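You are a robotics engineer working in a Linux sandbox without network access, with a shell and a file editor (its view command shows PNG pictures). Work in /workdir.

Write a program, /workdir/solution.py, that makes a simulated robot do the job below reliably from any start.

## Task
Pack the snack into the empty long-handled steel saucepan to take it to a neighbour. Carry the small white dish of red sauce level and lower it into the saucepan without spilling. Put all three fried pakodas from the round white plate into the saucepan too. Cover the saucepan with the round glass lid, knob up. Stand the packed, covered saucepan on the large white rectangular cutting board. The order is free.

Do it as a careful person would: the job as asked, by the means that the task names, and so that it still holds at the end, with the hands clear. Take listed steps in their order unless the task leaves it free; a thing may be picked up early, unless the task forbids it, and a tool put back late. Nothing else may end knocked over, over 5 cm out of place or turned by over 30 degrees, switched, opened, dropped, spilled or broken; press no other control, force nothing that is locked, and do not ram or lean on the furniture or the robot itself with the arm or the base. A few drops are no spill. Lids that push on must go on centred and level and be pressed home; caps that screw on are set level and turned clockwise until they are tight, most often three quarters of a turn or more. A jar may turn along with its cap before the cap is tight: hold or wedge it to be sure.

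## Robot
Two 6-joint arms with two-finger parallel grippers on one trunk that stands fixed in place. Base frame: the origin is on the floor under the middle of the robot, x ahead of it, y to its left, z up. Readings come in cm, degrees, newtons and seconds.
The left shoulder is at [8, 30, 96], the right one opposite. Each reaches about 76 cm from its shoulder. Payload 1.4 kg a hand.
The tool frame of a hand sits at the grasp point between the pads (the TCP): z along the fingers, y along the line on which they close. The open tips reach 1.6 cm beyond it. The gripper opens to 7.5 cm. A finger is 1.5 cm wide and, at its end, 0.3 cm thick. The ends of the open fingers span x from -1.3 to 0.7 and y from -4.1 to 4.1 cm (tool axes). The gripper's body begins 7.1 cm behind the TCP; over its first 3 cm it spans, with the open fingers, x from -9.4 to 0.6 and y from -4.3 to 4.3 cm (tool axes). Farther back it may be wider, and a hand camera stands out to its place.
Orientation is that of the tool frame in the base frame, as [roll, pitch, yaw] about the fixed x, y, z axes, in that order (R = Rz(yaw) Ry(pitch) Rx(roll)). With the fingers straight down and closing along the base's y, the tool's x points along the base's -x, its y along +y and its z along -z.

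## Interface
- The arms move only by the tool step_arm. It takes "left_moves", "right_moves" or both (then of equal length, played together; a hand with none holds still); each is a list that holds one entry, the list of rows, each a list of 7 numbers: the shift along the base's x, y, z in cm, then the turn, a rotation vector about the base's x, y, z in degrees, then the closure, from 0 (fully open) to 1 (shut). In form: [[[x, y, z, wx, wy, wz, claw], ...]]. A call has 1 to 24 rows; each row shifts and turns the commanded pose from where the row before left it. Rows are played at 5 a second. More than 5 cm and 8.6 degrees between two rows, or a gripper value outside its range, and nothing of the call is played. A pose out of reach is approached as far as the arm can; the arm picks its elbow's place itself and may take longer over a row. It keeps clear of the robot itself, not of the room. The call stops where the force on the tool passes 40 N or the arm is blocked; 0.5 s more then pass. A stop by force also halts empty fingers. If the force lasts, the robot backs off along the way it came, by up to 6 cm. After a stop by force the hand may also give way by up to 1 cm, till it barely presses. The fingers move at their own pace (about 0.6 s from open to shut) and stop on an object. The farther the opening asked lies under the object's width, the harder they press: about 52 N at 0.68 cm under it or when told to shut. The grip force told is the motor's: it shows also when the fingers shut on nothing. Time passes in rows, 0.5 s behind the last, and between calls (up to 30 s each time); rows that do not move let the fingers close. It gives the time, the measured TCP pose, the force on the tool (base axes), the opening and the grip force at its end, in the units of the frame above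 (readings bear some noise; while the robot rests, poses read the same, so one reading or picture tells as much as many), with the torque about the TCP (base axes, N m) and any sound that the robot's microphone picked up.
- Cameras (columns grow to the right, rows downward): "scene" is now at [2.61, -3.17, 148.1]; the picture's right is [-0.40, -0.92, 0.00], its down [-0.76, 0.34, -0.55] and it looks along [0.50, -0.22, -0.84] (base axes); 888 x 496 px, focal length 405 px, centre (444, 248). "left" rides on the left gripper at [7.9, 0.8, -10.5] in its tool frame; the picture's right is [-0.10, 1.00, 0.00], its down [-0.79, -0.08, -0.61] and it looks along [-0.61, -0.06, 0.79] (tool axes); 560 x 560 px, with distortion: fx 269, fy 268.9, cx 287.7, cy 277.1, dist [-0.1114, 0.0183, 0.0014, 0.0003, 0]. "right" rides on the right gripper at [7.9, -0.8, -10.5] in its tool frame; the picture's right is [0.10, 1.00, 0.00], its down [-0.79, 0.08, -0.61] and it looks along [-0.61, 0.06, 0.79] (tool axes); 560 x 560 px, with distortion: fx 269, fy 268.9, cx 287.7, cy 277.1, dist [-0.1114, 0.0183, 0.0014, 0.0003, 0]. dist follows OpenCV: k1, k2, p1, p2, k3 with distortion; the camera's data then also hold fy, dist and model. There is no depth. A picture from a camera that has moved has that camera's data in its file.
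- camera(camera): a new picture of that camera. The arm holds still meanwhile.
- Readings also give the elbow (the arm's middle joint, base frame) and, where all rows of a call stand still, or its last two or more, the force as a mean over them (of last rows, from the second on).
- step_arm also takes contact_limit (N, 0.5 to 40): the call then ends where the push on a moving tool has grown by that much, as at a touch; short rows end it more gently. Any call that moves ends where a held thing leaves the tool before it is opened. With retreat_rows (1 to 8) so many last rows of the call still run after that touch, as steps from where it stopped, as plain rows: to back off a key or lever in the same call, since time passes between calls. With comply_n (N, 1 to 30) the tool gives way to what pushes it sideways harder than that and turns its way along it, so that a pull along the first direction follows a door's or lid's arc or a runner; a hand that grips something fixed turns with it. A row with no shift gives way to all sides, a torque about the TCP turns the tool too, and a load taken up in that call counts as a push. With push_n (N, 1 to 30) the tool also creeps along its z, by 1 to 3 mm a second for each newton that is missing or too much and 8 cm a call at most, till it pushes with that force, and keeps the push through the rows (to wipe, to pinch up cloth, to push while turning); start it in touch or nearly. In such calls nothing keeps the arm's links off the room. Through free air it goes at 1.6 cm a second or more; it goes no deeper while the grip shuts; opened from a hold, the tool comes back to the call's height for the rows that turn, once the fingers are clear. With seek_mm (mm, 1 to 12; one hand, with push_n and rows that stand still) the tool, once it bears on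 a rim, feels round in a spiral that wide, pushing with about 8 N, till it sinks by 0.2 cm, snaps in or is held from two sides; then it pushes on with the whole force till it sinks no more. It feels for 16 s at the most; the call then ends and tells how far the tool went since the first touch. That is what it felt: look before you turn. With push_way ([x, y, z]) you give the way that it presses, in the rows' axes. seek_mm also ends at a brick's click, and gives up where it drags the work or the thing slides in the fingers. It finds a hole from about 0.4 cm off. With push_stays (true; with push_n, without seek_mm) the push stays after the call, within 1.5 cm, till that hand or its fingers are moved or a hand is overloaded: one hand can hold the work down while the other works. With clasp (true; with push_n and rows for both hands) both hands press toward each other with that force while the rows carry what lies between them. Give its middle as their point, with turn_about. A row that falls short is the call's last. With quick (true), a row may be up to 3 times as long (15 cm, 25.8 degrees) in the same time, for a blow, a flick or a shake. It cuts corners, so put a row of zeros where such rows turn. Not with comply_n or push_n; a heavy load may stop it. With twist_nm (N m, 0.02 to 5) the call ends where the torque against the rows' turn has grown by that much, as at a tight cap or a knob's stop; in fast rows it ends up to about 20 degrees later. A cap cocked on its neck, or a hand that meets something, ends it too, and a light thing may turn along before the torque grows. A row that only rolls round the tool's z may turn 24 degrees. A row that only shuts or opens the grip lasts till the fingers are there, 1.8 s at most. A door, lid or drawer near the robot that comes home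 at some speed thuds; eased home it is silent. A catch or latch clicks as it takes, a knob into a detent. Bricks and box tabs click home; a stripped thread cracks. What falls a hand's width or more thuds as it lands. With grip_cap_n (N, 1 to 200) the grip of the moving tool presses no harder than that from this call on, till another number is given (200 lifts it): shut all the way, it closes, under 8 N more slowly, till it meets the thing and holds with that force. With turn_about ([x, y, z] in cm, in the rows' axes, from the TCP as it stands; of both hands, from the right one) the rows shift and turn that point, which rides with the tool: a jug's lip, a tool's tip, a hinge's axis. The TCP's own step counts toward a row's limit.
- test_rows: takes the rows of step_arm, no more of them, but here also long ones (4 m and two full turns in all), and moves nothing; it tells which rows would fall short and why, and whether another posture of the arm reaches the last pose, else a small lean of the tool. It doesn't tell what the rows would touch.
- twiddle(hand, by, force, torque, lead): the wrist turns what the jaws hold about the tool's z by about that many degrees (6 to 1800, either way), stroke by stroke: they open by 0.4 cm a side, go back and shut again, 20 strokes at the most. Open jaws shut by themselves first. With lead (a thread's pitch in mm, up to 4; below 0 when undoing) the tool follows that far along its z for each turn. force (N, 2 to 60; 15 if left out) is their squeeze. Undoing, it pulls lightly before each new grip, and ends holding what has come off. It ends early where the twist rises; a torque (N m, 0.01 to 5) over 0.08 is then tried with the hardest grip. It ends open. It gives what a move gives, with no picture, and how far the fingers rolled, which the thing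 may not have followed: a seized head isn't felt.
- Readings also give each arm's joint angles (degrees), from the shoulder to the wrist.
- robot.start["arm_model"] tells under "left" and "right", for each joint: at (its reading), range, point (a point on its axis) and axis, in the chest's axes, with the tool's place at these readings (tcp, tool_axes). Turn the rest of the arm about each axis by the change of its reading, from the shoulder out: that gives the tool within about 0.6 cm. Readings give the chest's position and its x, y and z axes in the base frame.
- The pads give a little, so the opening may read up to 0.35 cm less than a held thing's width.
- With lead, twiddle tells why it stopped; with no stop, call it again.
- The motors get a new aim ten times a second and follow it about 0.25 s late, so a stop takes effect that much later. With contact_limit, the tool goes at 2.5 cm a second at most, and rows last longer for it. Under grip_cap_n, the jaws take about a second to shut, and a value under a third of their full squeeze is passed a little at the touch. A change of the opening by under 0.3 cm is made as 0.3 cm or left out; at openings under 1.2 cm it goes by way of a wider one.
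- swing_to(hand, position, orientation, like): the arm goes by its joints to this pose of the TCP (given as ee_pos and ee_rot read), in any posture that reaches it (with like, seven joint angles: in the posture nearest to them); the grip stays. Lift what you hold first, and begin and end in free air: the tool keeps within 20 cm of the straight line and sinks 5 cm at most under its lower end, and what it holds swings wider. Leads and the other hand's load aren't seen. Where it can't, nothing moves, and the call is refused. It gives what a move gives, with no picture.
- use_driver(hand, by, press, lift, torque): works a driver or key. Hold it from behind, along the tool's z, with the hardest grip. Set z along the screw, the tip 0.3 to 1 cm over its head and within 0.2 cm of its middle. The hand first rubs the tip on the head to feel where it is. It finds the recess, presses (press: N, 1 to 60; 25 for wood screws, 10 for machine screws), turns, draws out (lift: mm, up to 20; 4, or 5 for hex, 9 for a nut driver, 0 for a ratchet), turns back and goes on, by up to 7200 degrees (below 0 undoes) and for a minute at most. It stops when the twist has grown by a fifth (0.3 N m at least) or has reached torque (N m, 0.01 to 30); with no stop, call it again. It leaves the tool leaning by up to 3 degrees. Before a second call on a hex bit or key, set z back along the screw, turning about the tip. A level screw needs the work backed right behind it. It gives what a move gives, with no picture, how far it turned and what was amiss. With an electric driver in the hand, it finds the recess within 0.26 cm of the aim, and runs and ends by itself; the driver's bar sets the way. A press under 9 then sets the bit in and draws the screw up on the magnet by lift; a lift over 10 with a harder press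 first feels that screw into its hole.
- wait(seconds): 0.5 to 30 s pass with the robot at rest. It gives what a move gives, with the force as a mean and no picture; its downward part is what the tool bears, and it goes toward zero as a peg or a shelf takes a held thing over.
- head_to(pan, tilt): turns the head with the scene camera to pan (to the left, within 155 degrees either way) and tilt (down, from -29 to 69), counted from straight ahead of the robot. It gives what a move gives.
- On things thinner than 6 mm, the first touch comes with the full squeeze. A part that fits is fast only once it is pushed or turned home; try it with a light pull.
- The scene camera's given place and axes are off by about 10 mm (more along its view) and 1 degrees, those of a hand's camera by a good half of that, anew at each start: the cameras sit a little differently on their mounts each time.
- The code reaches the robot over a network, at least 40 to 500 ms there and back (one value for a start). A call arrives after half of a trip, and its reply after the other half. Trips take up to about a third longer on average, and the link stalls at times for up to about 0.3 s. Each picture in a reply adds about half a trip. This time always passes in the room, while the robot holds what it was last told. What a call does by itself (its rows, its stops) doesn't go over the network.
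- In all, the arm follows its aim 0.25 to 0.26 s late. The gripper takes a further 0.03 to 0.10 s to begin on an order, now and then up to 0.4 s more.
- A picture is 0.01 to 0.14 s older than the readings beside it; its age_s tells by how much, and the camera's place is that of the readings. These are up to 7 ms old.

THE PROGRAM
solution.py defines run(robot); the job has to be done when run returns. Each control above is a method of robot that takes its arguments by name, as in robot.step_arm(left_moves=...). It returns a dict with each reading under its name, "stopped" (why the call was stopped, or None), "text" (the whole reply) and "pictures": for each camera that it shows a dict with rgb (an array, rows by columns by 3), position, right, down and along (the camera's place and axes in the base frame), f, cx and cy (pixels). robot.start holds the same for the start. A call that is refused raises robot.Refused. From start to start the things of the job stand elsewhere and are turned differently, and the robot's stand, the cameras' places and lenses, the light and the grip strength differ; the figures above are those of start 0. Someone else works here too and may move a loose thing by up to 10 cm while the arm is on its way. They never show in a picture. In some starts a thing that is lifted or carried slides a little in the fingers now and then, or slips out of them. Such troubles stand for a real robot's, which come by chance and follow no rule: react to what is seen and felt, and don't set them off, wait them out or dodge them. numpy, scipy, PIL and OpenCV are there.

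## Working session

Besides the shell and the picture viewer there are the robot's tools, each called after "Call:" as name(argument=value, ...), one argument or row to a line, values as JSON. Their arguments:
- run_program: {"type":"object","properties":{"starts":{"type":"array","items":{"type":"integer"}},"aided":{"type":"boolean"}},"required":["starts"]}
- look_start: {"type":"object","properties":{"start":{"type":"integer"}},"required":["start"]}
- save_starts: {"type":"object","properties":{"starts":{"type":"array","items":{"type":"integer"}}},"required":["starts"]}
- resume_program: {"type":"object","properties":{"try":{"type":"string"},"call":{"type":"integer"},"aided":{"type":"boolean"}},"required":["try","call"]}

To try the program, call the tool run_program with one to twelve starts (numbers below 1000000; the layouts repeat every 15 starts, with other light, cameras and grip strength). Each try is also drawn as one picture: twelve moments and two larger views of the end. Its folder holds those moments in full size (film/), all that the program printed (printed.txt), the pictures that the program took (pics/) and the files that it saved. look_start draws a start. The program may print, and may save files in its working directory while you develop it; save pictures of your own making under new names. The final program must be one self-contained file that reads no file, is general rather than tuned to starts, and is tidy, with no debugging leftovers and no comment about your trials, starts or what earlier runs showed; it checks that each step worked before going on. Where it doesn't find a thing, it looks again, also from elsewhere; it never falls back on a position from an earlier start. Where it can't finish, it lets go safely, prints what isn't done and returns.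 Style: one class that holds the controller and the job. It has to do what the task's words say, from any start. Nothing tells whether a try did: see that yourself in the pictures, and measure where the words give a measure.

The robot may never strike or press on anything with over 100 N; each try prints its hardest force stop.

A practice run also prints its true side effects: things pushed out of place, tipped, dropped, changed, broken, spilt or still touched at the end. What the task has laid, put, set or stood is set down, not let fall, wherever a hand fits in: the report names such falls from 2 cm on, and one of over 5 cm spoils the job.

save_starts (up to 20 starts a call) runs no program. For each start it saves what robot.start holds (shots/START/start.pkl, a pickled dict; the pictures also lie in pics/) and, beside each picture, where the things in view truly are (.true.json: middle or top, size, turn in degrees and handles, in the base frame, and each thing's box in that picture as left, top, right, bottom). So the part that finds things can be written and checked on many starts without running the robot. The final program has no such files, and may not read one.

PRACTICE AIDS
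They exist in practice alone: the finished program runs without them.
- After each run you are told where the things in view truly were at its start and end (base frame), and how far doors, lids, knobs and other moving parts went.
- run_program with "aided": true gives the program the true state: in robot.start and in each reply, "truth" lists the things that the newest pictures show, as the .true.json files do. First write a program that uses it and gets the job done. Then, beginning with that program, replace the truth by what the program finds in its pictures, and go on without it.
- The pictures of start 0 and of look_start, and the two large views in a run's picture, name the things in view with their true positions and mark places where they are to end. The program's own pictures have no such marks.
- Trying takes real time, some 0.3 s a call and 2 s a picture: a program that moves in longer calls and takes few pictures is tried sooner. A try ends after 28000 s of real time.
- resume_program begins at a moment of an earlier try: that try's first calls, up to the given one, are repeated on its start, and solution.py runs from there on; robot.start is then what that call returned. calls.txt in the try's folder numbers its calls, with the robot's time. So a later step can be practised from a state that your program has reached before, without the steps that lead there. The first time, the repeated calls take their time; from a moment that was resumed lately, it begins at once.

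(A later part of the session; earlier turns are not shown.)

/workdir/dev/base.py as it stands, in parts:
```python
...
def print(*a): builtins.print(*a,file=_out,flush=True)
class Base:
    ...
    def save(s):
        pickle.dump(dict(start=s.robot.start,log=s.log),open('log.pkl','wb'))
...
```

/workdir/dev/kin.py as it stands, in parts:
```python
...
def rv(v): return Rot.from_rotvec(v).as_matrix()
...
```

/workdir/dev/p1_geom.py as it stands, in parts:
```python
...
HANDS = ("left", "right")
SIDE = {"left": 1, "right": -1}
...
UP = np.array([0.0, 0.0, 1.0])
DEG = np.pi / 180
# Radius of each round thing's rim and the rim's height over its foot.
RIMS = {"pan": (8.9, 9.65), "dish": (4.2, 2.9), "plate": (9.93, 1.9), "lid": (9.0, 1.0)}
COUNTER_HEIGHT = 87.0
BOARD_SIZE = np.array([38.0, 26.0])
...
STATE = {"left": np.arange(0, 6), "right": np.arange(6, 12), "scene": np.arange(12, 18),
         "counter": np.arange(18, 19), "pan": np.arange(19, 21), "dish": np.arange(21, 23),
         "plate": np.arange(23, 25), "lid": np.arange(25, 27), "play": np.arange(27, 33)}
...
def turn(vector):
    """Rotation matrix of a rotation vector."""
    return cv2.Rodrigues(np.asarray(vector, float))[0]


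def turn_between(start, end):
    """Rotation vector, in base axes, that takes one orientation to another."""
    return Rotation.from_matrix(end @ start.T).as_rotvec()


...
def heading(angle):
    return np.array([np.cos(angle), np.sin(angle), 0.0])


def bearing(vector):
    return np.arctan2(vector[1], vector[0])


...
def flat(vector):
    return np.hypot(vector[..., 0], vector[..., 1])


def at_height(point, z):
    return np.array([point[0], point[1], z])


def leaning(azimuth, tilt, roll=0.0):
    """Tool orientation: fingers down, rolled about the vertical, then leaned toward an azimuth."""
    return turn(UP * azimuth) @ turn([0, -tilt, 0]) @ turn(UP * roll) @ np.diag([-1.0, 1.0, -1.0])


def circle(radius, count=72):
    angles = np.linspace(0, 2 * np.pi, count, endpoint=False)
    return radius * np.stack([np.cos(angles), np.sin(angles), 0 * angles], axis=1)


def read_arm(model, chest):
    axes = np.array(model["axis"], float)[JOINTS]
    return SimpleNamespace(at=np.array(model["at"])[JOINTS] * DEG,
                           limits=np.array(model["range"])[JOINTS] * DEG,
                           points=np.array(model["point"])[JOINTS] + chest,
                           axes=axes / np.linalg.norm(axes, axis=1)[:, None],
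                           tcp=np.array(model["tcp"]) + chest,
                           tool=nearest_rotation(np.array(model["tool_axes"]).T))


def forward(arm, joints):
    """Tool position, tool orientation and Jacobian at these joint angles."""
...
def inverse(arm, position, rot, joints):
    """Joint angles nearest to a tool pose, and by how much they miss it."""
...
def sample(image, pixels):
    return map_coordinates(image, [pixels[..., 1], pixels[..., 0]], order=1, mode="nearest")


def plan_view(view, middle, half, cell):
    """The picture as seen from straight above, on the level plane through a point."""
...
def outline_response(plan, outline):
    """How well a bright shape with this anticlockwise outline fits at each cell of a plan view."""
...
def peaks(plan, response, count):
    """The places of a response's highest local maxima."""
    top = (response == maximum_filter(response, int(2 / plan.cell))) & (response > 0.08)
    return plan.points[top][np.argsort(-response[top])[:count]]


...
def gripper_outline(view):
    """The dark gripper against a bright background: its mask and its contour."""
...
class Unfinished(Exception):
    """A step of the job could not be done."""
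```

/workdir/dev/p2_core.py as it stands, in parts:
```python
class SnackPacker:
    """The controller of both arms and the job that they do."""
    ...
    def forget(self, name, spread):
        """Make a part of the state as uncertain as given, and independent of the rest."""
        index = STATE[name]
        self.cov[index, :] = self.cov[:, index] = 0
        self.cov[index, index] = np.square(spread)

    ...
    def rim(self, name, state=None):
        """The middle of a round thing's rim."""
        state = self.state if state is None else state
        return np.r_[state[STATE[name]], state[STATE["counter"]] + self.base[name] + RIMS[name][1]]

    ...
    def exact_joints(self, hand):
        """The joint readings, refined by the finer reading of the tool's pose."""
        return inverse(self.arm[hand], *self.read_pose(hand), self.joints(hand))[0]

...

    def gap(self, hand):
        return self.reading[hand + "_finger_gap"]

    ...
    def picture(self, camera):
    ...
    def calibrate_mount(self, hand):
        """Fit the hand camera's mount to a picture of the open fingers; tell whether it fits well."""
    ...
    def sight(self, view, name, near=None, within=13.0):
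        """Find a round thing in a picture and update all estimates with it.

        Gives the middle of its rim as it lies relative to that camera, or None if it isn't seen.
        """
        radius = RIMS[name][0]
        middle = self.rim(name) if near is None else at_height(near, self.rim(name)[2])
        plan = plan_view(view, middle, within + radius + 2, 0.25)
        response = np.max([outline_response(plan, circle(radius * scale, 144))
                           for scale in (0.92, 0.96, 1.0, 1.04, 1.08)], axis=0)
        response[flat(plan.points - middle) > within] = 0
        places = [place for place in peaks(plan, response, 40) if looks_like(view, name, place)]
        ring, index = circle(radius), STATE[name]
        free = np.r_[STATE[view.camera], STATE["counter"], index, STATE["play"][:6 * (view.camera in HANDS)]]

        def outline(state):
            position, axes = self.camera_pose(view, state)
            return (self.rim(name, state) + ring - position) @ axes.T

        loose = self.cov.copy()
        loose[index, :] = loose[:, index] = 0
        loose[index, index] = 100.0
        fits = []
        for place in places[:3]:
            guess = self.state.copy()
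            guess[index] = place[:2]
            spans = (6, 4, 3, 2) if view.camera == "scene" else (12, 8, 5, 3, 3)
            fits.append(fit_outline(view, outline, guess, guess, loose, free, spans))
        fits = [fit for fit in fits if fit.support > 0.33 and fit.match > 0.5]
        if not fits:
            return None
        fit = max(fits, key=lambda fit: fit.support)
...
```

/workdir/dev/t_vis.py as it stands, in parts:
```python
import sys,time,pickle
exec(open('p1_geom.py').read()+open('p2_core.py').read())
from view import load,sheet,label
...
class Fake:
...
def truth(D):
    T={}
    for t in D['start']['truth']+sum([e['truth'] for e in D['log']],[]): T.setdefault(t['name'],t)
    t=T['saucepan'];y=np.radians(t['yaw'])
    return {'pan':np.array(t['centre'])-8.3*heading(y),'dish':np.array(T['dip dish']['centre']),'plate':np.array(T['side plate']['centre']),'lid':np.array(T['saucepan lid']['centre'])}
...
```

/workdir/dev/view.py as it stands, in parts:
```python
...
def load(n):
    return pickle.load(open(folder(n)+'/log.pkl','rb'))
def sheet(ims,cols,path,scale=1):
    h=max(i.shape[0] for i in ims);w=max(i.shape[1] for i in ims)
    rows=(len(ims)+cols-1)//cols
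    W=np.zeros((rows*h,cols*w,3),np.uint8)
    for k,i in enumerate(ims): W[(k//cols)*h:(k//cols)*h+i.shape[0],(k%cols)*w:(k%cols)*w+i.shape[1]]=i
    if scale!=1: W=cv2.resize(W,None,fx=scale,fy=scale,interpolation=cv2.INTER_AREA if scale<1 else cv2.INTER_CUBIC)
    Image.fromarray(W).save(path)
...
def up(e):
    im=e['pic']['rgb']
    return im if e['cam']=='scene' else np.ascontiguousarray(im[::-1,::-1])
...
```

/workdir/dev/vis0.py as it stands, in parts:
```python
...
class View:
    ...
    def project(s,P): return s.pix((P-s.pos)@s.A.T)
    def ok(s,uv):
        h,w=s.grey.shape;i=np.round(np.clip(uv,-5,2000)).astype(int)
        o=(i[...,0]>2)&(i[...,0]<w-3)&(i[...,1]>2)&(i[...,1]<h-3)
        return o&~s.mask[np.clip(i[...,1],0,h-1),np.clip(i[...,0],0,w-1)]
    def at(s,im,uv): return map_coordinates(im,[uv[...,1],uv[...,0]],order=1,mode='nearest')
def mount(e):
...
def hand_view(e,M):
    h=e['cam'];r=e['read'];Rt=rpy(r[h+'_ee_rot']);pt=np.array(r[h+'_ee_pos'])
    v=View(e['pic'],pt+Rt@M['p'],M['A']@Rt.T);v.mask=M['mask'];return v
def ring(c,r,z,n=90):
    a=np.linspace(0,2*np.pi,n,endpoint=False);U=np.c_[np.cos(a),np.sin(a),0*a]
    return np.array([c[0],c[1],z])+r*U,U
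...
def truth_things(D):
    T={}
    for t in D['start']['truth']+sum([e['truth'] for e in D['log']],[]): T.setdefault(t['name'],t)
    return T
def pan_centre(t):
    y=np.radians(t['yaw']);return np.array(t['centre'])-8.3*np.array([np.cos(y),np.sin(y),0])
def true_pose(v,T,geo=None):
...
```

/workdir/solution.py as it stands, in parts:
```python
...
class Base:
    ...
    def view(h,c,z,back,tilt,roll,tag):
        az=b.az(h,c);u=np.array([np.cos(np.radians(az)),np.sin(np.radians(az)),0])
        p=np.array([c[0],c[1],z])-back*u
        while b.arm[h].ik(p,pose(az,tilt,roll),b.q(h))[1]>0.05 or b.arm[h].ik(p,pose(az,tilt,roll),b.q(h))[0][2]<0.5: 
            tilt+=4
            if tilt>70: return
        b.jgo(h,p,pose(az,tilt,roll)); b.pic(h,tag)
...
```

```bash
cd /workdir/dev && cat > t_prof.py <<'EOF'
from vis0 import *
import vis0
# dish silhouette profile and pan rings, from views with a known camera pose
rec=[];pan=[]
for n in ('3','5:0','5:2','5:7','5:8','4:14'):
    D=load(n);T=truth_things(D);M={}
    for e in D['log']:
        if e['tag']=='wall' and e['cam'] not in M: M[e['cam']]=mount(e)
    for e in D['log']:
        if e['tag'] in('dish','pan') and e['cam'] in M:
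            v=hand_view(e,M[e['cam']]);true_pose(v,T);(rec if e['tag']=='dish' else pan).append((v,T))
pickle.dump([[(v.c,v.pos,v.A,v.mask,T) for v,T in L] for L in (rec,pan)],open('known_views.pkl','wb'))
EOF
python3 t_prof.py; cat > t_prof2.py <<'EOF'
from vis0 import *
L=pickle.load(open('known_views.pkl','rb'))
def mk(t):
    v=View(t[0],t[1],t[2]);v.mask=t[3];return v,t[4]
rec=[mk(t) for t in L[0]];pan=[mk(t) for t in L[1]]
# pan: edge strength over (r,h), far and near halves
def table(views,cf,rs,hs,far,img=lambda v:v.grey):
    A=np.zeros((len(hs),len(rs)))
    for v,T in views:
        c=cf(T);im=img(v)
        for i,h in enumerate(hs):
            for j,r in enumerate(rs):
                P,U=ring(c,r,87+h);d=(P-v.pos)[:,:2];cs=(d*U[:,:2]).sum(1)/np.linalg.norm(d,axis=1);sel=cs>far[0];sel&=cs<far[1]
                uv=v.project(P);N=v.project(P+.02*U)-uv;N/=np.linalg.norm(N,axis=1)[:,None];ok=v.ok(uv)&sel
                if ok.any(): A[i,j]+=np.clip(v.at(im,uv-.75*N)-v.at(im,uv+.75*N),-30,30)[ok].mean()/len(views)
    return A
def ex(A,rs,hs):
    i,j=np.unravel_index(A.argmax(),A.shape);k,l=np.unravel_index(A.argmin(),A.shape)
    print('max',round(A.max(),1),rs[j].round(2),hs[i].round(2),'min',round(A.min(),1),rs[l].round(2),hs[k].round(2))
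pc=lambda T:pan_centre(T['saucepan']);dc=lambda T:T['dip dish']['centre']
rs=np.arange(7.6,9.3,.05);hs=np.arange(8.5,10.1,.1)
ex(table(pan,pc,rs,hs,(-1.1,1.1)),rs,hs);ex(table(pan,pc,rs,hs,(-.3,1.1)),rs,hs)
rs=np.arange(7.2,8.3,.05);hs=np.arange(0,1.2,.1);ex(table(pan,pc,rs,hs,(.3,1.1)),rs,hs)
rs=np.arange(3.0,4.5,.04);hs=np.arange(1.2,3.3,.1)
ex(table(rec,dc,rs,hs,(-.3,1.1)),rs,hs)
red=lambda v:cv2.GaussianBlur((v.rgb[...,0].astype(np.float32)-v.rgb[...,1])*.3,(0,0),.8)
ex(table(rec,dc,rs,hs,(-.1,1.1),red),rs,hs)
# low view of the dish: silhouette in cm
D=load(3);e=D['log'][7];im=up(e)[325:430,222:396];Image.fromarray(cv2.resize(im,None,fx=7,fy=7,interpolation=cv2.INTER_CUBIC)).save('/workdir/pics/v.png')
g=cv2.resize(e['pic']['rgb'].astype(np.float32).mean(2),None,fx=1,fy=1)
v=View(e['pic']);v.grey=cv2.GaussianBlur(g,(0,0),.7)
a=np.linspace(0,2*np.pi,120,endpoint=False);U=np.c_[np.cos(a),np.sin(a),0*a];hs=np.linspace(0,2.9,30)
def sil(x):
    R=rv([x[3],x[4],0]);c=np.array([62,4,87.])+x[:3];cam=R.T@(v.pos-c);d=2.9-hs
    r=4.2-x[5]*d-x[6]*d**2-x[7]*d**4;k=np.arctan2(r[None]-(U@cam)[:,None],cam[2]-hs[None]).argmax(1)
    return c+(U*r[k][:,None]+np.outer(hs[k],[0,0,1]))@R.T,r
pts=np.array([(32,80),(70,66),(110,50),(33,68)])
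from scipy.spatial import ConvexHull
m=(v.grey>0)
# edge points picked along rays from the dish's middle, on its dark-backed lower half and both ends of the rim
c0=np.array([559-308.,559-368.]);E=[]
for t in np.radians(np.arange(183,352,3)):
    d=np.array([np.cos(t),np.sin(t)]);s=np.arange(35,85,.25);G=v.at(v.grey,c0+np.outer(s-1,d))-v.at(v.grey,c0+np.outer(s+1,d));E.append(c0+s[G.argmax()]*d)
E=np.array(E);im=v.rgb.copy()
im=cv2.resize(im,None,fx=7,fy=7,interpolation=cv2.INTER_CUBIC)
for p in E: cv2.circle(im,tuple((p*7+3).astype(int)),2,(0,255,0),-1)
top=np.array([559-np.array(p) for p in [(232.5,350),(384,347),(308,339)]],float)
def res(x):
    C=v.project(sil(x)[0]).astype(np.float32);H=cv2.convexHull(C)
    return np.r_[[cv2.pointPolygonTest(H,tuple(map(float,p)),True) for p in np.vstack([E,top])],x[:3]/3,x[3:5]/.1,x[7]/.03]
s=least_squares(res,[0,0,0,0,0,.2,.1,.001],loss='soft_l1',diff_step=None,x_scale=[1,1,1,.05,.05,.1,.05,.01],jac=lambda x:np.array([(res(x+d)-res(x-d))/2e-3 for d in np.eye(8)*1e-3]).T)
print(s.x,sil(s.x)[1][::-3])
for p in v.project(sil(s.x)[0]): cv2.circle(im,tuple((p*7+3).astype(int)),2,(255,0,0),-1)
Image.fromarray(im[::-1,::-1][325*7:430*7,222*7:396*7]).save('/workdir/pics/v.png')
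EOF
python3 t_prof2.py
```

```text
max 18.7 8.9 9.5 min -16.5 8.5 8.7
max 16.7 8.9 9.5 min -19.1 8.6 8.6
max 14.3 8.1 0.9 min -3.7 8.3 1.1
max 28.1 4.32 3.0 min -26.8 3.6 1.8
max 8.7 3.6 1.8 min 0.0 4.48 3.0
[-0.3   1.43  0.21  0.05 -0.05  0.54  0.42 -0.03] [4.2  4.   3.73 3.39 3.01 2.58 2.15 1.73 1.37 1.09]
```

View /workdir/pics/v.png

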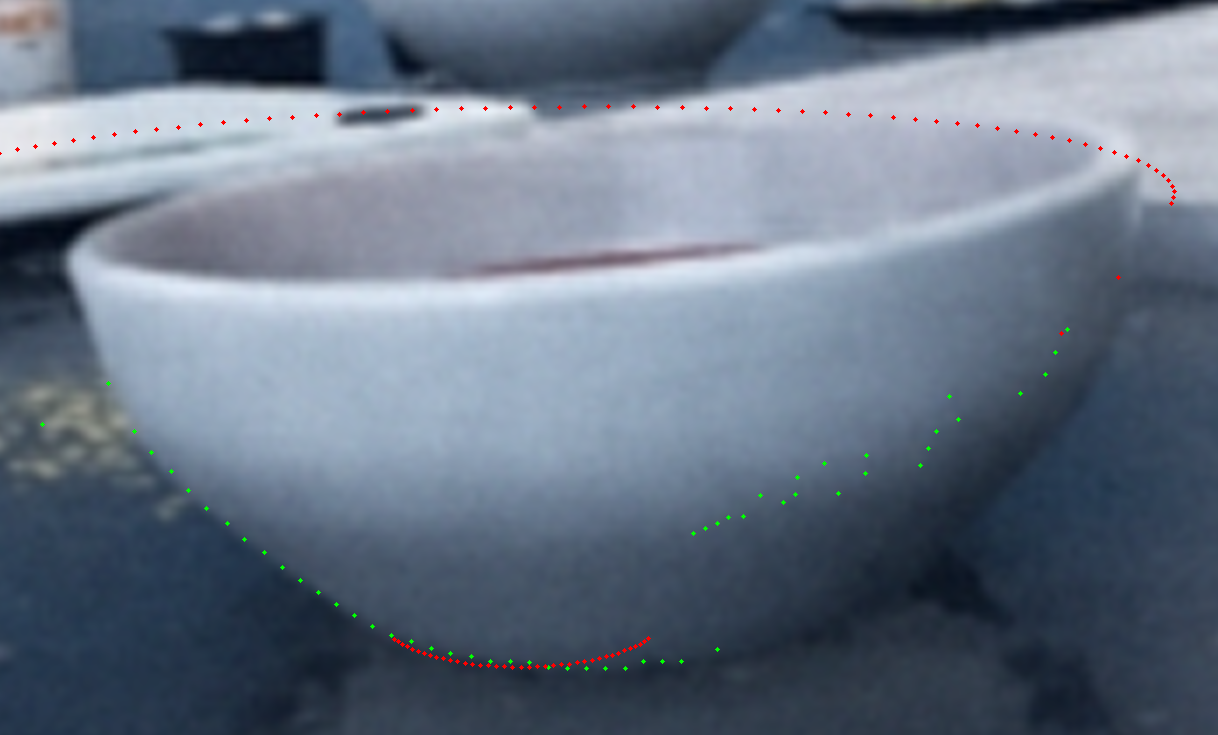

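```bash
cd /workdir/dev && cat > t_dbg.py <<'EOF'
exec(open('t_vis.py').read().split('for n in sys.argv')[0])
for n in ('5:0','5:7','5:2'):
    D=load(n);T=truth(D);f=Fake(D);b=SnackPacker(f)
    for e in D['log']:
        f.e=e;b.reading=e['read'];h=e['cam']
        if e['tag']=='wall':
            if h not in b.mount: b.calibrate_mount(h)
        elif h=='scene' or e['tag']=='pan':
            v=b.picture(h);c=at_height(T['pan'],96.6)
            plan=plan_view(v,c,24,.25);R=np.max([outline_response(plan,circle(8.9*s,144)) for s in (.92,.96,1,1.04,1.08)],axis=0)
            P=peaks(plan,R,3);print(n,h,[(np.round((p-c)[:2],1).tolist(),round(float(R[tuple(np.round((p-c)[:2]/.25).astype(int)+96)]),2)) for p in P],end=' ')
            px=project(v,c+np.vstack([circle(8.9*s,36) for s in (.45,.6,.75,.82)]));w=np.percentile(v.grey,98);print(np.percentile(sample(v.grey,px),[20,50])/w,w)
EOF
python3 t_dbg.py
```

```text
5:0 scene [([-1.5, -1.2], 0.54), ([-1.2, 23.0], 0.48), ([13.5, -8.5], 0.26)] [0.47 0.63] 225.468
5:0 left [([0.0, -2.5], 0.39), ([0.8, -3.8], 0.32), ([-0.2, -0.5], 0.28)] [0.44 0.57] 239.30775
5:0 left [([15.8, -3.2], 0.3), ([14.5, -14.2], 0.3), ([0.8, -2.2], 0.26)] [0.34 0.46] 234.51416
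5:0 left [([1.2, -2.0], 0.52), ([0.5, -0.2], 0.35), ([-0.2, -2.2], 0.29)] [0.43 0.55] 222.43813
5:0 right [([-0.2, 1.0], 0.5), ([3.8, 19.8], 0.35), ([16.2, -9.7], 0.24)] [0.41 0.49] 208.60616
5:0 right [([0.2, 1.0], 0.52), ([13.2, -11.0], 0.4), ([1.2, 19.8], 0.33)] [0.35 0.44] 227.13425
5:0 right [([1.0, 0.8], 0.47), ([1.2, 22.8], 0.34), ([15.0, -8.8], 0.3)] [0.4  0.46] 221.94212
5:7 scene [([1.0, -0.2], 0.52), ([-0.2, 23.8], 0.45), ([14.2, -10.2], 0.25)] [0.54 0.7 ] 240.75536
5:7 left [([0.8, -1.8], 0.42), ([-0.2, 0.0], 0.3), ([17.0, -8.2], 0.29)] [0.49 0.63] 250.71432
5:7 left [([13.0, -13.5], 0.38), ([14.0, -15.0], 0.34), ([0.8, -2.0], 0.32)] [0.33 0.43] 247.53091
5:7 left [([1.2, -1.5], 0.53), ([-0.2, 0.0], 0.33), ([15.2, -10.8], 0.28)] [0.42 0.55] 250.11038
5:7 right [([0.2, -0.5], 0.52), ([2.5, 16.8], 0.34), ([-11.5, 2.0], 0.28)] [0.43 0.5 ] 252.95592
5:7 right [([11.5, -12.2], 0.44), ([-0.2, -0.2], 0.43), ([13.0, -7.8], 0.32)] [0.34 0.42] 250.90561
5:7 right [([0.0, 0.0], 0.51), ([13.5, -10.0], 0.41), ([-1.0, 20.5], 0.35)] [0.41 0.5 ] 252.05527
5:2 scene [([-0.8, 17.8], 0.67), ([0.0, -1.8], 0.63), ([14.0, -13.8], 0.29)] [0.51 0.62] 253.09915
5:2 left [([15.2, -6.2], 0.47), ([-0.2, 0.8], 0.42), ([15.5, -0.2], 0.23)] [0.47 0.61] 250.09076
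5:2 left [([-0.8, 0.8], 0.48), ([11.5, -7.5], 0.4), ([12.0, -11.0], 0.33)] [0.41 0.56] 254.56506
5:2 left [([-0.5, 0.2], 0.55), ([12.2, -10.2], 0.42), ([12.5, -12.8], 0.35)] [0.42 0.56] 254.60724
5:2 right [([3.0, 15.8], 0.39), ([1.8, 1.5], 0.35), ([3.8, 13.0], 0.26)] [0.38 0.43] 234.97318
5:2 right [([14.2, -12.5], 0.31), ([1.8, 10.5], 0.28), ([0.5, 9.5], 0.28)] [0.3  0.37] 238.7575
5:2 right [([0.8, 0.2], 0.58), ([-1.0, 17.8], 0.4), ([-1.0, 0.8], 0.3)] [0.39 0.47] 234.98854
```

```bash
cd /workdir/dev && python3 - <<'EOF'
s=open('p1_geom.py').read()
s=s.replace('''RIMS = {"pan": (8.9, 9.65), "dish": (4.2, 2.9), "plate": (9.93, 1.9), "lid": (9.0, 1.0)}
''','''RIMS = {"pan": (8.92, 9.55), "dish": (4.27, 2.95), "plate": (9.96, 1.9), "lid": (9.0, 1.0)}
# The dish's outer wall: radius, and height from the rim.
DISH_WALL = np.array([[4.27, 0], [4.22, -0.35], [4.14, -0.7], [4.04, -1.0], [3.93, -1.25], [3.8, -1.5],
                      [3.5, -1.9], [3.15, -2.25], [2.8, -2.55], [2.2, -2.95]])
''')
s=s.replace('''def read_arm(''','''def silhouette(name, eye):
    """A round thing's outline seen from a point, both relative to the middle of its rim."""
    if name != "dish":
        return circle(RIMS[name][0])
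    outward = circle(1.0)
    level = np.arctan2(DISH_WALL[:, 0] - (outward @ eye)[:, None], eye[2] - DISH_WALL[:, 1]).argmax(axis=1)
    return outward * DISH_WALL[level, :1] + UP * DISH_WALL[level, 1:]


def read_arm(''')
open('p1_geom.py','w').write(s)
s=open('p2_core.py').read()
s=s.replace('''        response[flat(plan.points - middle) > within] = 0
''','''        response[(flat(plan.points - middle) > within) | ~self.in_reach(plan.points)] = 0
''')
s=s.replace("ring, index = circle(radius), STATE[name]","index = STATE[name]")
s=s.replace("return (self.rim(name, state) + ring - position) @ axes.T","eye = position - self.rim(name, state)\n            return (silhouette(name, eye) - eye) @ axes.T")
s=s.replace("places[:3]","places[:4]")
s=s.replace('''    def gap(self, hand):''','''    def in_reach(self, points):
        return np.min([flat(points - arm.points[1]) for arm in self.arm.values()], axis=0) < 72

    def gap(self, hand):''')
open('p2_core.py','w').write(s)
EOF
python3 t_vis.py 5:0 5:7 4:14 | grep -v -e plate -e lid
```

```text
== 5:0
left True [  8.08   0.97 -10.01]
right True [ 8.2  -0.87 -9.61]
   s pan   abs [-0.6  -1.01 -0.25] sup 0.83 0.83 1.3
   s dish  abs [-0.37 -1.18 -0.25] sup 0.97 0.97 1.7
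   l dish  abs [-0.41 -0.66  0.21] sup 0.97 0.97 rel [ 0.08 -0.27  0.28] rot [-0.84 -0.63 -0.32] 0.1
   l dish  abs [-0.2  -0.42  0.14] sup 0.96 0.96 rel [ 0.36 -0.14  0.02] rot [-0.46 -0.92 -0.17] 0.1
   l dish  abs [-0.47 -0.47  0.17] sup 1.00 1.00 rel [ 0.08 -0.13  0.33] rot [-0.62 -0.38 -0.13] 0.1
   l pan   abs [-0.84 -0.34 -0.05] sup 0.83 0.85 rel [-0.05 -0.14  0.24] rot [-0.8  -0.06  0.11] 0.4
   l pan   abs [-0.77 -0.4   0.01] sup 0.75 0.75 rel [ 0.01 -0.29 -0.04] rot [-0.81 -0.12 -0.43] 0.3
   l pan   abs [-0.78 -0.44 -0.04] sup 0.86 0.86 rel [ 0.1  -0.24 -0.12] rot [-0.64 -0.41 -0.61] 0.3
   r pan   abs [-0.55  0.01 -0.12] sup 0.86 0.90 rel [0.03 0.18 0.25] rot [ 0.92 -0.32 -0.33] 0.3
   r pan   abs [-0.54 -0.03 -0.09] sup 0.85 0.85 rel [0.06 0.22 0.15] rot [ 1.11 -0.39  0.04] 0.3
   r pan   abs [-0.45 -0.02 -0.01] sup 0.76 0.80 rel [ 0.15  0.14 -0.23] rot [ 0.79 -0.49  0.24] 0.4
[ 0.28  1.23 -1.77  3.49  0.91 -1.42  0.29  0.15 -0.55  2.33  1.15  0.37] 87.06972290806607
== 5:7
left True [  7.6    0.82 -10.5 ]
right True [  8.74  -0.25 -11.4 ]
   s pan   abs [-0.08 -0.67  0.06] sup 0.83 0.83 1.3
   s dish  abs [ 0.17 -0.85  0.06] sup 0.83 0.83 1.6
   l dish  abs [-0.46 -0.52  0.41] sup 0.99 0.99 rel [-0.15 -0.24  0.53] rot [-1.27 -0.46 -0.09] 0.3
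   l dish  abs [-0.28 -0.36  0.35] sup 0.93 0.93 rel [ 0.24 -0.16  0.21] rot [-0.45 -0.92 -0.06] 0.1
   l dish  abs [-0.4  -0.35  0.35] sup 1.00 1.00 rel [ 0.12 -0.04  0.44] rot [-0.72 -0.55  0.04] 0.1
   l pan   abs [-0.63 -0.24  0.16] sup 0.76 0.80 rel [-0.05 -0.19  0.28] rot [-1.14 -0.16 -0.12] 0.3
   l pan   abs [-0.6  -0.26  0.16] sup 0.78 0.78 rel [-0.01 -0.23  0.14] rot [-1.1  -0.28 -0.51] 0.3
   l pan   abs [-0.7  -0.32  0.07] sup 0.85 0.87 rel [ 0.06 -0.26 -0.08] rot [-0.73 -0.28 -0.63] 0.3
   r pan   abs [ 0.08  0.22 -0.11] sup 0.86 0.90 rel [0.09 0.31 0.16] rot [ 1.38 -0.47  0.49] 0.3
   r pan   abs [ 0.04  0.23 -0.08] sup 0.81 0.81 rel [0.08 0.33 0.11] rot [ 1.45 -0.64  0.79] 0.3
   r pan   abs [ 0.1   0.31 -0.05] sup 0.75 0.79 rel [ 0.21  0.23 -0.21] rot [ 1.11 -0.79  0.48] 0.3
[-0.46  1.87 -2.36  2.77 -0.13 -2.54 -0.29 -0.75  0.72 -0.36 -1.33 -1.05] 86.96833185991221
== 4:14
left True [ 7.81  0.54 -9.85]
right True [  7.92  -0.78 -10.35]
   s pan   abs [-1.31 -0.12 -0.15] sup 0.75 0.75 1.2
   s dish  abs [-1.56 -0.17 -0.14] sup 1.00 1.00 1.5
   l dish  abs [-0.01 -0.64  0.18] sup 0.99 0.99 rel [ 0.26 -0.24 -0.1 ] rot [-0.54 -0.34 -0.13] 0.1
   l dish  abs [ 0.07 -0.28  0.21] sup 1.00 1.00 rel [ 0.42 -0.    0.  ] rot [-0.08 -1.21  0.07] 0.2
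   l dish  abs [-0.14 -0.54  0.21] sup 1.00 1.00 rel [ 0.13 -0.06  0.07] rot [-0.28 -0.38  0.03] 0.1
   l pan   abs [-0.57 -0.4   0.22] sup 0.88 0.89 rel [-0.16 -0.16  0.31] rot [-1.26  0.32  0.27] 0.2
   l pan   abs [-0.46 -0.35  0.25] sup 0.68 0.69 rel [-0.07 -0.19  0.32] rot [-1.64  0.36  0.22] 0.2
   l pan   abs [-0.4  -0.4   0.24] sup 0.78 0.80 rel [ 0.11 -0.2  -0.07] rot [-0.97 -0.3   0.06] 0.3
   r pan   abs [ 0.13 -0.   -0.01] sup 0.75 0.78 rel [-0.02  0.16  0.3 ] rot [ 0.88 -0.33  0.01] 0.2
   r pan   abs [0.02 0.03 0.02] sup 0.81 0.81 rel [0.02 0.23 0.1 ] rot [ 0.96 -0.25  0.31] 0.2
   r pan   abs [0.05 0.19 0.04] sup 0.72 0.75 rel [ 0.04  0.26 -0.22] rot [ 0.88 -0.32  0.52] 0.2
[-1.09  0.83 -1.18  2.71 -2.68 -1.1   0.02 -0.68  0.16  0.06  0.2   0.93] 87.09439922681642
```

```bash
cd /workdir/dev && cat > p3_move.py <<'EOF'
    # ------------------------------------------------------------------------ moving

    def play(self, rows, **options):
        """Play each hand's rows together; tell why they were stopped, if they were."""
        count = max(len(part) for part in rows.values())
        rows = {hand: [[*map(float, row), self.claw[hand]] for row in list(part) + [np.zeros(6)] * (count - len(part))]
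                for hand, part in rows.items()}
        for first in range(0, count, 24):
            moves = {hand + "_moves": [part[first:first + 24]] for hand, part in rows.items()}
            self.reading = self.robot.step_arm(**moves, **options)
            if self.reading["stopped"]:
                break
        return self.reading["stopped"]

    def solve(self, hand, position, rot):
        """The joint readings that put the tool truly at a pose, and by how much they miss it."""
        arm, offset = self.arm[hand], self.state[STATE[hand]]
        away = position - arm.points[0]
        seed = np.array([arm.axes[0, 2] * bearing(away), 0.4, 1.2, 0.8, np.pi / 2, 0.0])
        shifted = SimpleNamespace(**{**vars(arm), "at": arm.at - offset})
        return inverse(shifted, position, rot, seed)

    def reachable(self, hand, position, rot, margin=4 * DEG):
        """Whether the arm takes a pose with its joints off their stops and its elbow bent."""
        joints, miss = self.solve(hand, position, rot)
        low, high = self.arm[hand].limits.T
        return miss < 0.1 and joints[2] > 24 * DEG and ((joints > low + margin) & (joints < high - margin)).all()

    def rows_to(self, hand, position, rot, pace, straight):
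        """Rows that ease the tool to a pose, along a line or evenly in all joints."""
        arm, start = self.arm[hand], self.exact_joints(hand)
        end, miss = self.solve(hand, position, rot)
        if miss > 1.5:
            raise Unfinished(f"the {hand} hand can't reach {np.round(position).tolist()}")
        (here, now, _), (there, then, _) = forward(arm, start), forward(arm, end)
        twist = turn_between(now, then)

        def steps(shares):
            poses = [(here + share * (there - here), turn(share * twist) @ now) if straight
                     else forward(arm, start + share * (end - start))[:2] for share in shares]
            return np.array([[*(b[0] - a[0]), *turn_between(a[1], b[1]) / DEG] for a, b in zip(poses, poses[1:])])

        coarse = steps(np.linspace(0, 1, 9))
        count = 8 * max(np.linalg.norm(coarse[:, :3], axis=1).max() / pace,
                        np.linalg.norm(coarse[:, 3:], axis=1).max() / min(2.5 * pace, 7.5))
        speeds = np.ones(1) if count < 1 else np.r_[0.25, 0.6, np.ones(int(np.ceil(count))), 0.6, 0.25]
        return list(steps(np.r_[0, np.cumsum(speeds)] / speeds.sum()))

    def move(self, hand, position, rot=None, pace=2.5, straight=True, within=None, **options):
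        """Move the tool to a pose; with a tolerance, correct what the soft joints leave over."""
        rot = self.pose(hand)[1] if rot is None else rot
        for _ in range(4):
            stopped = self.play({hand: self.rows_to(hand, position, rot, pace, straight) + [np.zeros(6)]}, **options)
            tcp, tool = self.pose(hand)
            miss = max(np.linalg.norm(position - tcp), 0.25 * np.linalg.norm(turn_between(tool, rot)) / DEG)
            if stopped or within is None or miss < within:
                break
        return stopped

    def move_both(self, poses, straight=False):
        return self.play({hand: self.rows_to(hand, *pose, 4.0, straight) + [np.zeros(6)]
                          for hand, pose in poses.items()})

    def set_gap(self, hand, gap, force=None):
        """Open or close the jaws to a width, pressing no harder than a force."""
        self.claw[hand] = float(np.clip(1 - gap / 7.5, 0, 1))
        options = {} if force is None else {"grip_cap_n": force}
        self.play({hand: [np.zeros(6)] * 3}, **options)
        return self.gap(hand)

    def park_pose(self, hand):
        side = SIDE[hand]
        return np.array([20.0, side * 54.0, self.counter + 21]), leaning(side * 60 * DEG, 25 * DEG)

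    # ------------------------------------------------------------------------ getting ready

    def prepare(self):
        """Raise the hands, fit each hand camera's mount against the bright wall, and clear the view."""
        lifted = {hand: (at_height(self.pose(hand)[0], self.counter + 15), self.pose(hand)[1]) for hand in HANDS}
        self.move_both(lifted, straight=True)
        waiting = HANDS
        for azimuth, tilt in ((0, 105), (0, 120), (25, 110), (-15, 95)):
            self.move_both({hand: (np.array([40.0, SIDE[hand] * 32.0, self.counter + 32]),
                                   leaning(SIDE[hand] * azimuth * DEG, tilt * DEG)) for hand in waiting})
            waiting = [hand for hand in waiting if not self.calibrate_mount(hand)]
            if not waiting:
                break
        for gap in (4.5, 2.5, 0.4):
            self.claw = dict.fromkeys(HANDS, 1 - gap / 7.5)
            self.play({hand: [np.zeros(6)] * 3 for hand in HANDS})
            for hand in HANDS:
                self.mount[hand].masks[self.gap(hand)] = gripper_outline(self.picture(hand))[0]
        self.claw = dict.fromkeys(HANDS, 0.0)
        self.move_both({hand: self.park_pose(hand) for hand in HANDS})
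        self.reading = self.robot.head_to(pan=-8, tilt=52)

EOF
cat > devtail.py <<'EOF'

import pickle,builtins,traceback
np.set_printoptions(precision=2,suppress=True,linewidth=200)
_out=open('out.txt','w')
def print(*a): builtins.print(*a,file=_out,flush=True)
class Spy:
    def __init__(s,robot):
        s.robot=robot;s.start=robot.start;s.Refused=robot.Refused;s.log=[];s.last=robot.start;s.tag='';s.truth={};s.calls=0;s.owner=None;s.note(robot.start)
    def note(s,r):
        fresh={}
        for t in r.get('truth') or []: fresh.setdefault(t['name'],[]).append(t)
        s.truth.update(fresh);s.fresh=fresh
    def __getattr__(s,name):
        def call(**kw):
            r=getattr(s.robot,name)(**kw);s.calls+=1;s.note(r)
            if name=='camera':
                c=kw['camera'];o=s.owner
                s.log.append(dict(tag=s.tag,call=s.calls,cam=c,pic=r['pictures'][c],read={k:v for k,v in s.last.items() if k not in('pictures','truth')},truth=r.get('truth'),state=o.state.copy(),cov=o.cov.copy(),base=dict(o.base)))
            elif 'time_s' in r:
                s.last=r
                for l in r['text'].split('\n'):
                    if 'reach' in l or 'sound' in l or 'hear' in l: print('   !',s.calls,l)
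                if r['stopped']: print('   STOP',s.calls,r['stopped'])
            return r
        return call
class Dev(SnackPacker):
    def __init__(s,robot):
        s.spy=Spy(robot);s.spy.owner=s;SnackPacker.__init__(s,s.spy)
    def tag(s,t): s.spy.tag=t
    def say(s,h,t=''):
        r=s.reading;print(f'[{s.spy.calls} {r["time_s"]}s]',t,h,s.pose(h)[0],'gap',r[h+'_finger_gap'],'grip',r[h+'_grasp_force'],'F',r.get(h+'_mean force',r[h+'_contact_force']),'M',r[h+'_moment'])
    def tell(s,*names):
        for n in names:
            for t in s.spy.truth.get(n,[]):
                c=np.array(t['centre'])
                if n=='saucepan': c=c-8.3*heading(t['yaw']*DEG)
                print('      truth',n,c,'yaw',t['yaw'],'tilt',t['tilt'],t['foot_top_z'],'' if n in s.spy.fresh else '(old)')
    def snap(s,cam,t=''):
        s.tag(t);return s.picture(cam)
    def save(s):
        pickle.dump(dict(start=s.spy.start,log=s.spy.log,mount=s.mount,end={k:v for k,v in vars(s).items() if k not in('robot','spy')}),open('log.pkl','wb'))
def run(robot):
    b=Dev(robot)
    try: main(b)
    except Exception: print(traceback.format_exc());builtins.print('EXC')
    finally: b.save()
def survey(b):
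    b.tag('wall');b.prepare();v=b.snap('scene','survey')
    for n in ('plate','lid','pan','dish'): print(n,b.sight(v,n,[52,-10],60))
def azim(b,h,p): return bearing(p-b.arm[h].points[0])
EOF
cat > mk.sh <<'EOF'
#!/bin/bash
cd /workdir/dev; cat p1_geom.py p2_core.py p3_move.py devtail.py "$@" > ../solution.py
EOF
cat > e3.py <<'EOF'
def main(b):
    L,R='left','right';survey(b)
    b.move(R,np.array([27,-12,121.]),leaning(50*DEG,52*DEG),straight=False,pace=4)
    for az,tilt,roll in ((-40,20,0),(-40,20,90),(-40,20,-90)):
        b.move(L,np.array([36,3,108.]),leaning(az*DEG,tilt*DEG,roll*DEG),straight=False,pace=4,within=.2)
        b.set_gap(L,7.5);b.snap(R,'grip');b.set_gap(L,0.4);b.snap(R,'grip')
    b.set_gap(L,7.5)
EOF
./mk.sh e3.py
```

```text
(no output)
```

Call:
run_program(
  starts=[5],
  aided=true,
)

```text
start 5: the program ran to its end; ended at 67 s after 37 calls; force stops 0; side effects: none; picture: runs/006_start5/film.png
truly, at the start (base frame, cm): dip dish middle [62.0, 4.0, 88.5], turned -90.0 degrees; saucepan middle [55.3, -5.0, 91.9], turned 0.0 degrees; pakoda middle [49.0, 25.3, 88.9], turned -90.0 degrees; pakoda middle [49.0, 17.3, 88.8], turned -90.0 degrees; pakoda middle [55.5, 21.3, 88.9], turned -90.0 degrees; saucepan lid middle [43.8, -36.3, 89.9], turned -167.0 degrees; board top [72.0, -25.1, 88.1], turned -90.0 degrees; side plate middle [51.5, 21.3, 88.0], turned -90.0 degrees; top drawer middle [60.2, -17.0, 75.2], slid to 0.0 (shut 0.0, open 47.5); plastic board middle [72.0, -25.1, 87.5], turned -90.0 degrees; second drawer middle [60.2, -17.0, 61.4], slid to 0.0 (shut 0.0, open 47.5)
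truly, at the end (base frame, cm): dip dish middle [62.0, 4.0, 88.5], turned -90.0 degrees; saucepan middle [55.3, -5.0, 91.9], turned 0.0 degrees; pakoda middle [49.0, 25.3, 88.9], turned -90.0 degrees; pakoda middle [49.0, 17.3, 88.8], turned -90.0 degrees; pakoda middle [55.5, 21.3, 88.9], turned -90.0 degrees; saucepan lid middle [43.8, -36.3, 89.9], turned -167.0 degrees; board top [72.0, -25.1, 88.1], turned -90.0 degrees; side plate middle [51.5, 21.3, 88.0], turned -90.0 degrees
truly, parts that move: top drawer slides from 0 (shut) to 475 (open) mm: 0 at the start, 0 to 0 on the way, 0 at the end; second drawer slides from 0 (shut) to 475 (open) mm: 0 at the start, 0 to 0 on the way, 0 at the end
```

```bash
cd /workdir/dev; cat ../runs/006*/out.txt; python3 - <<'EOF'
from view import *
L=[e for e in load(6)['log'] if e['tag']=='grip']
sheet([(255*(up(L[i])[200:560,80:480]/255.)**.6).astype(np.uint8) for i in (0,2,4,1,3,5)],3,'/workdir/pics/v.png',1.4)
EOF
```

```text
plate [49.74 19.58 89.07]
lid [ 41.8  -37.7   88.21]
pan [45.1  -6.37 96.76]
dish [60.24  2.44 90.16]
```

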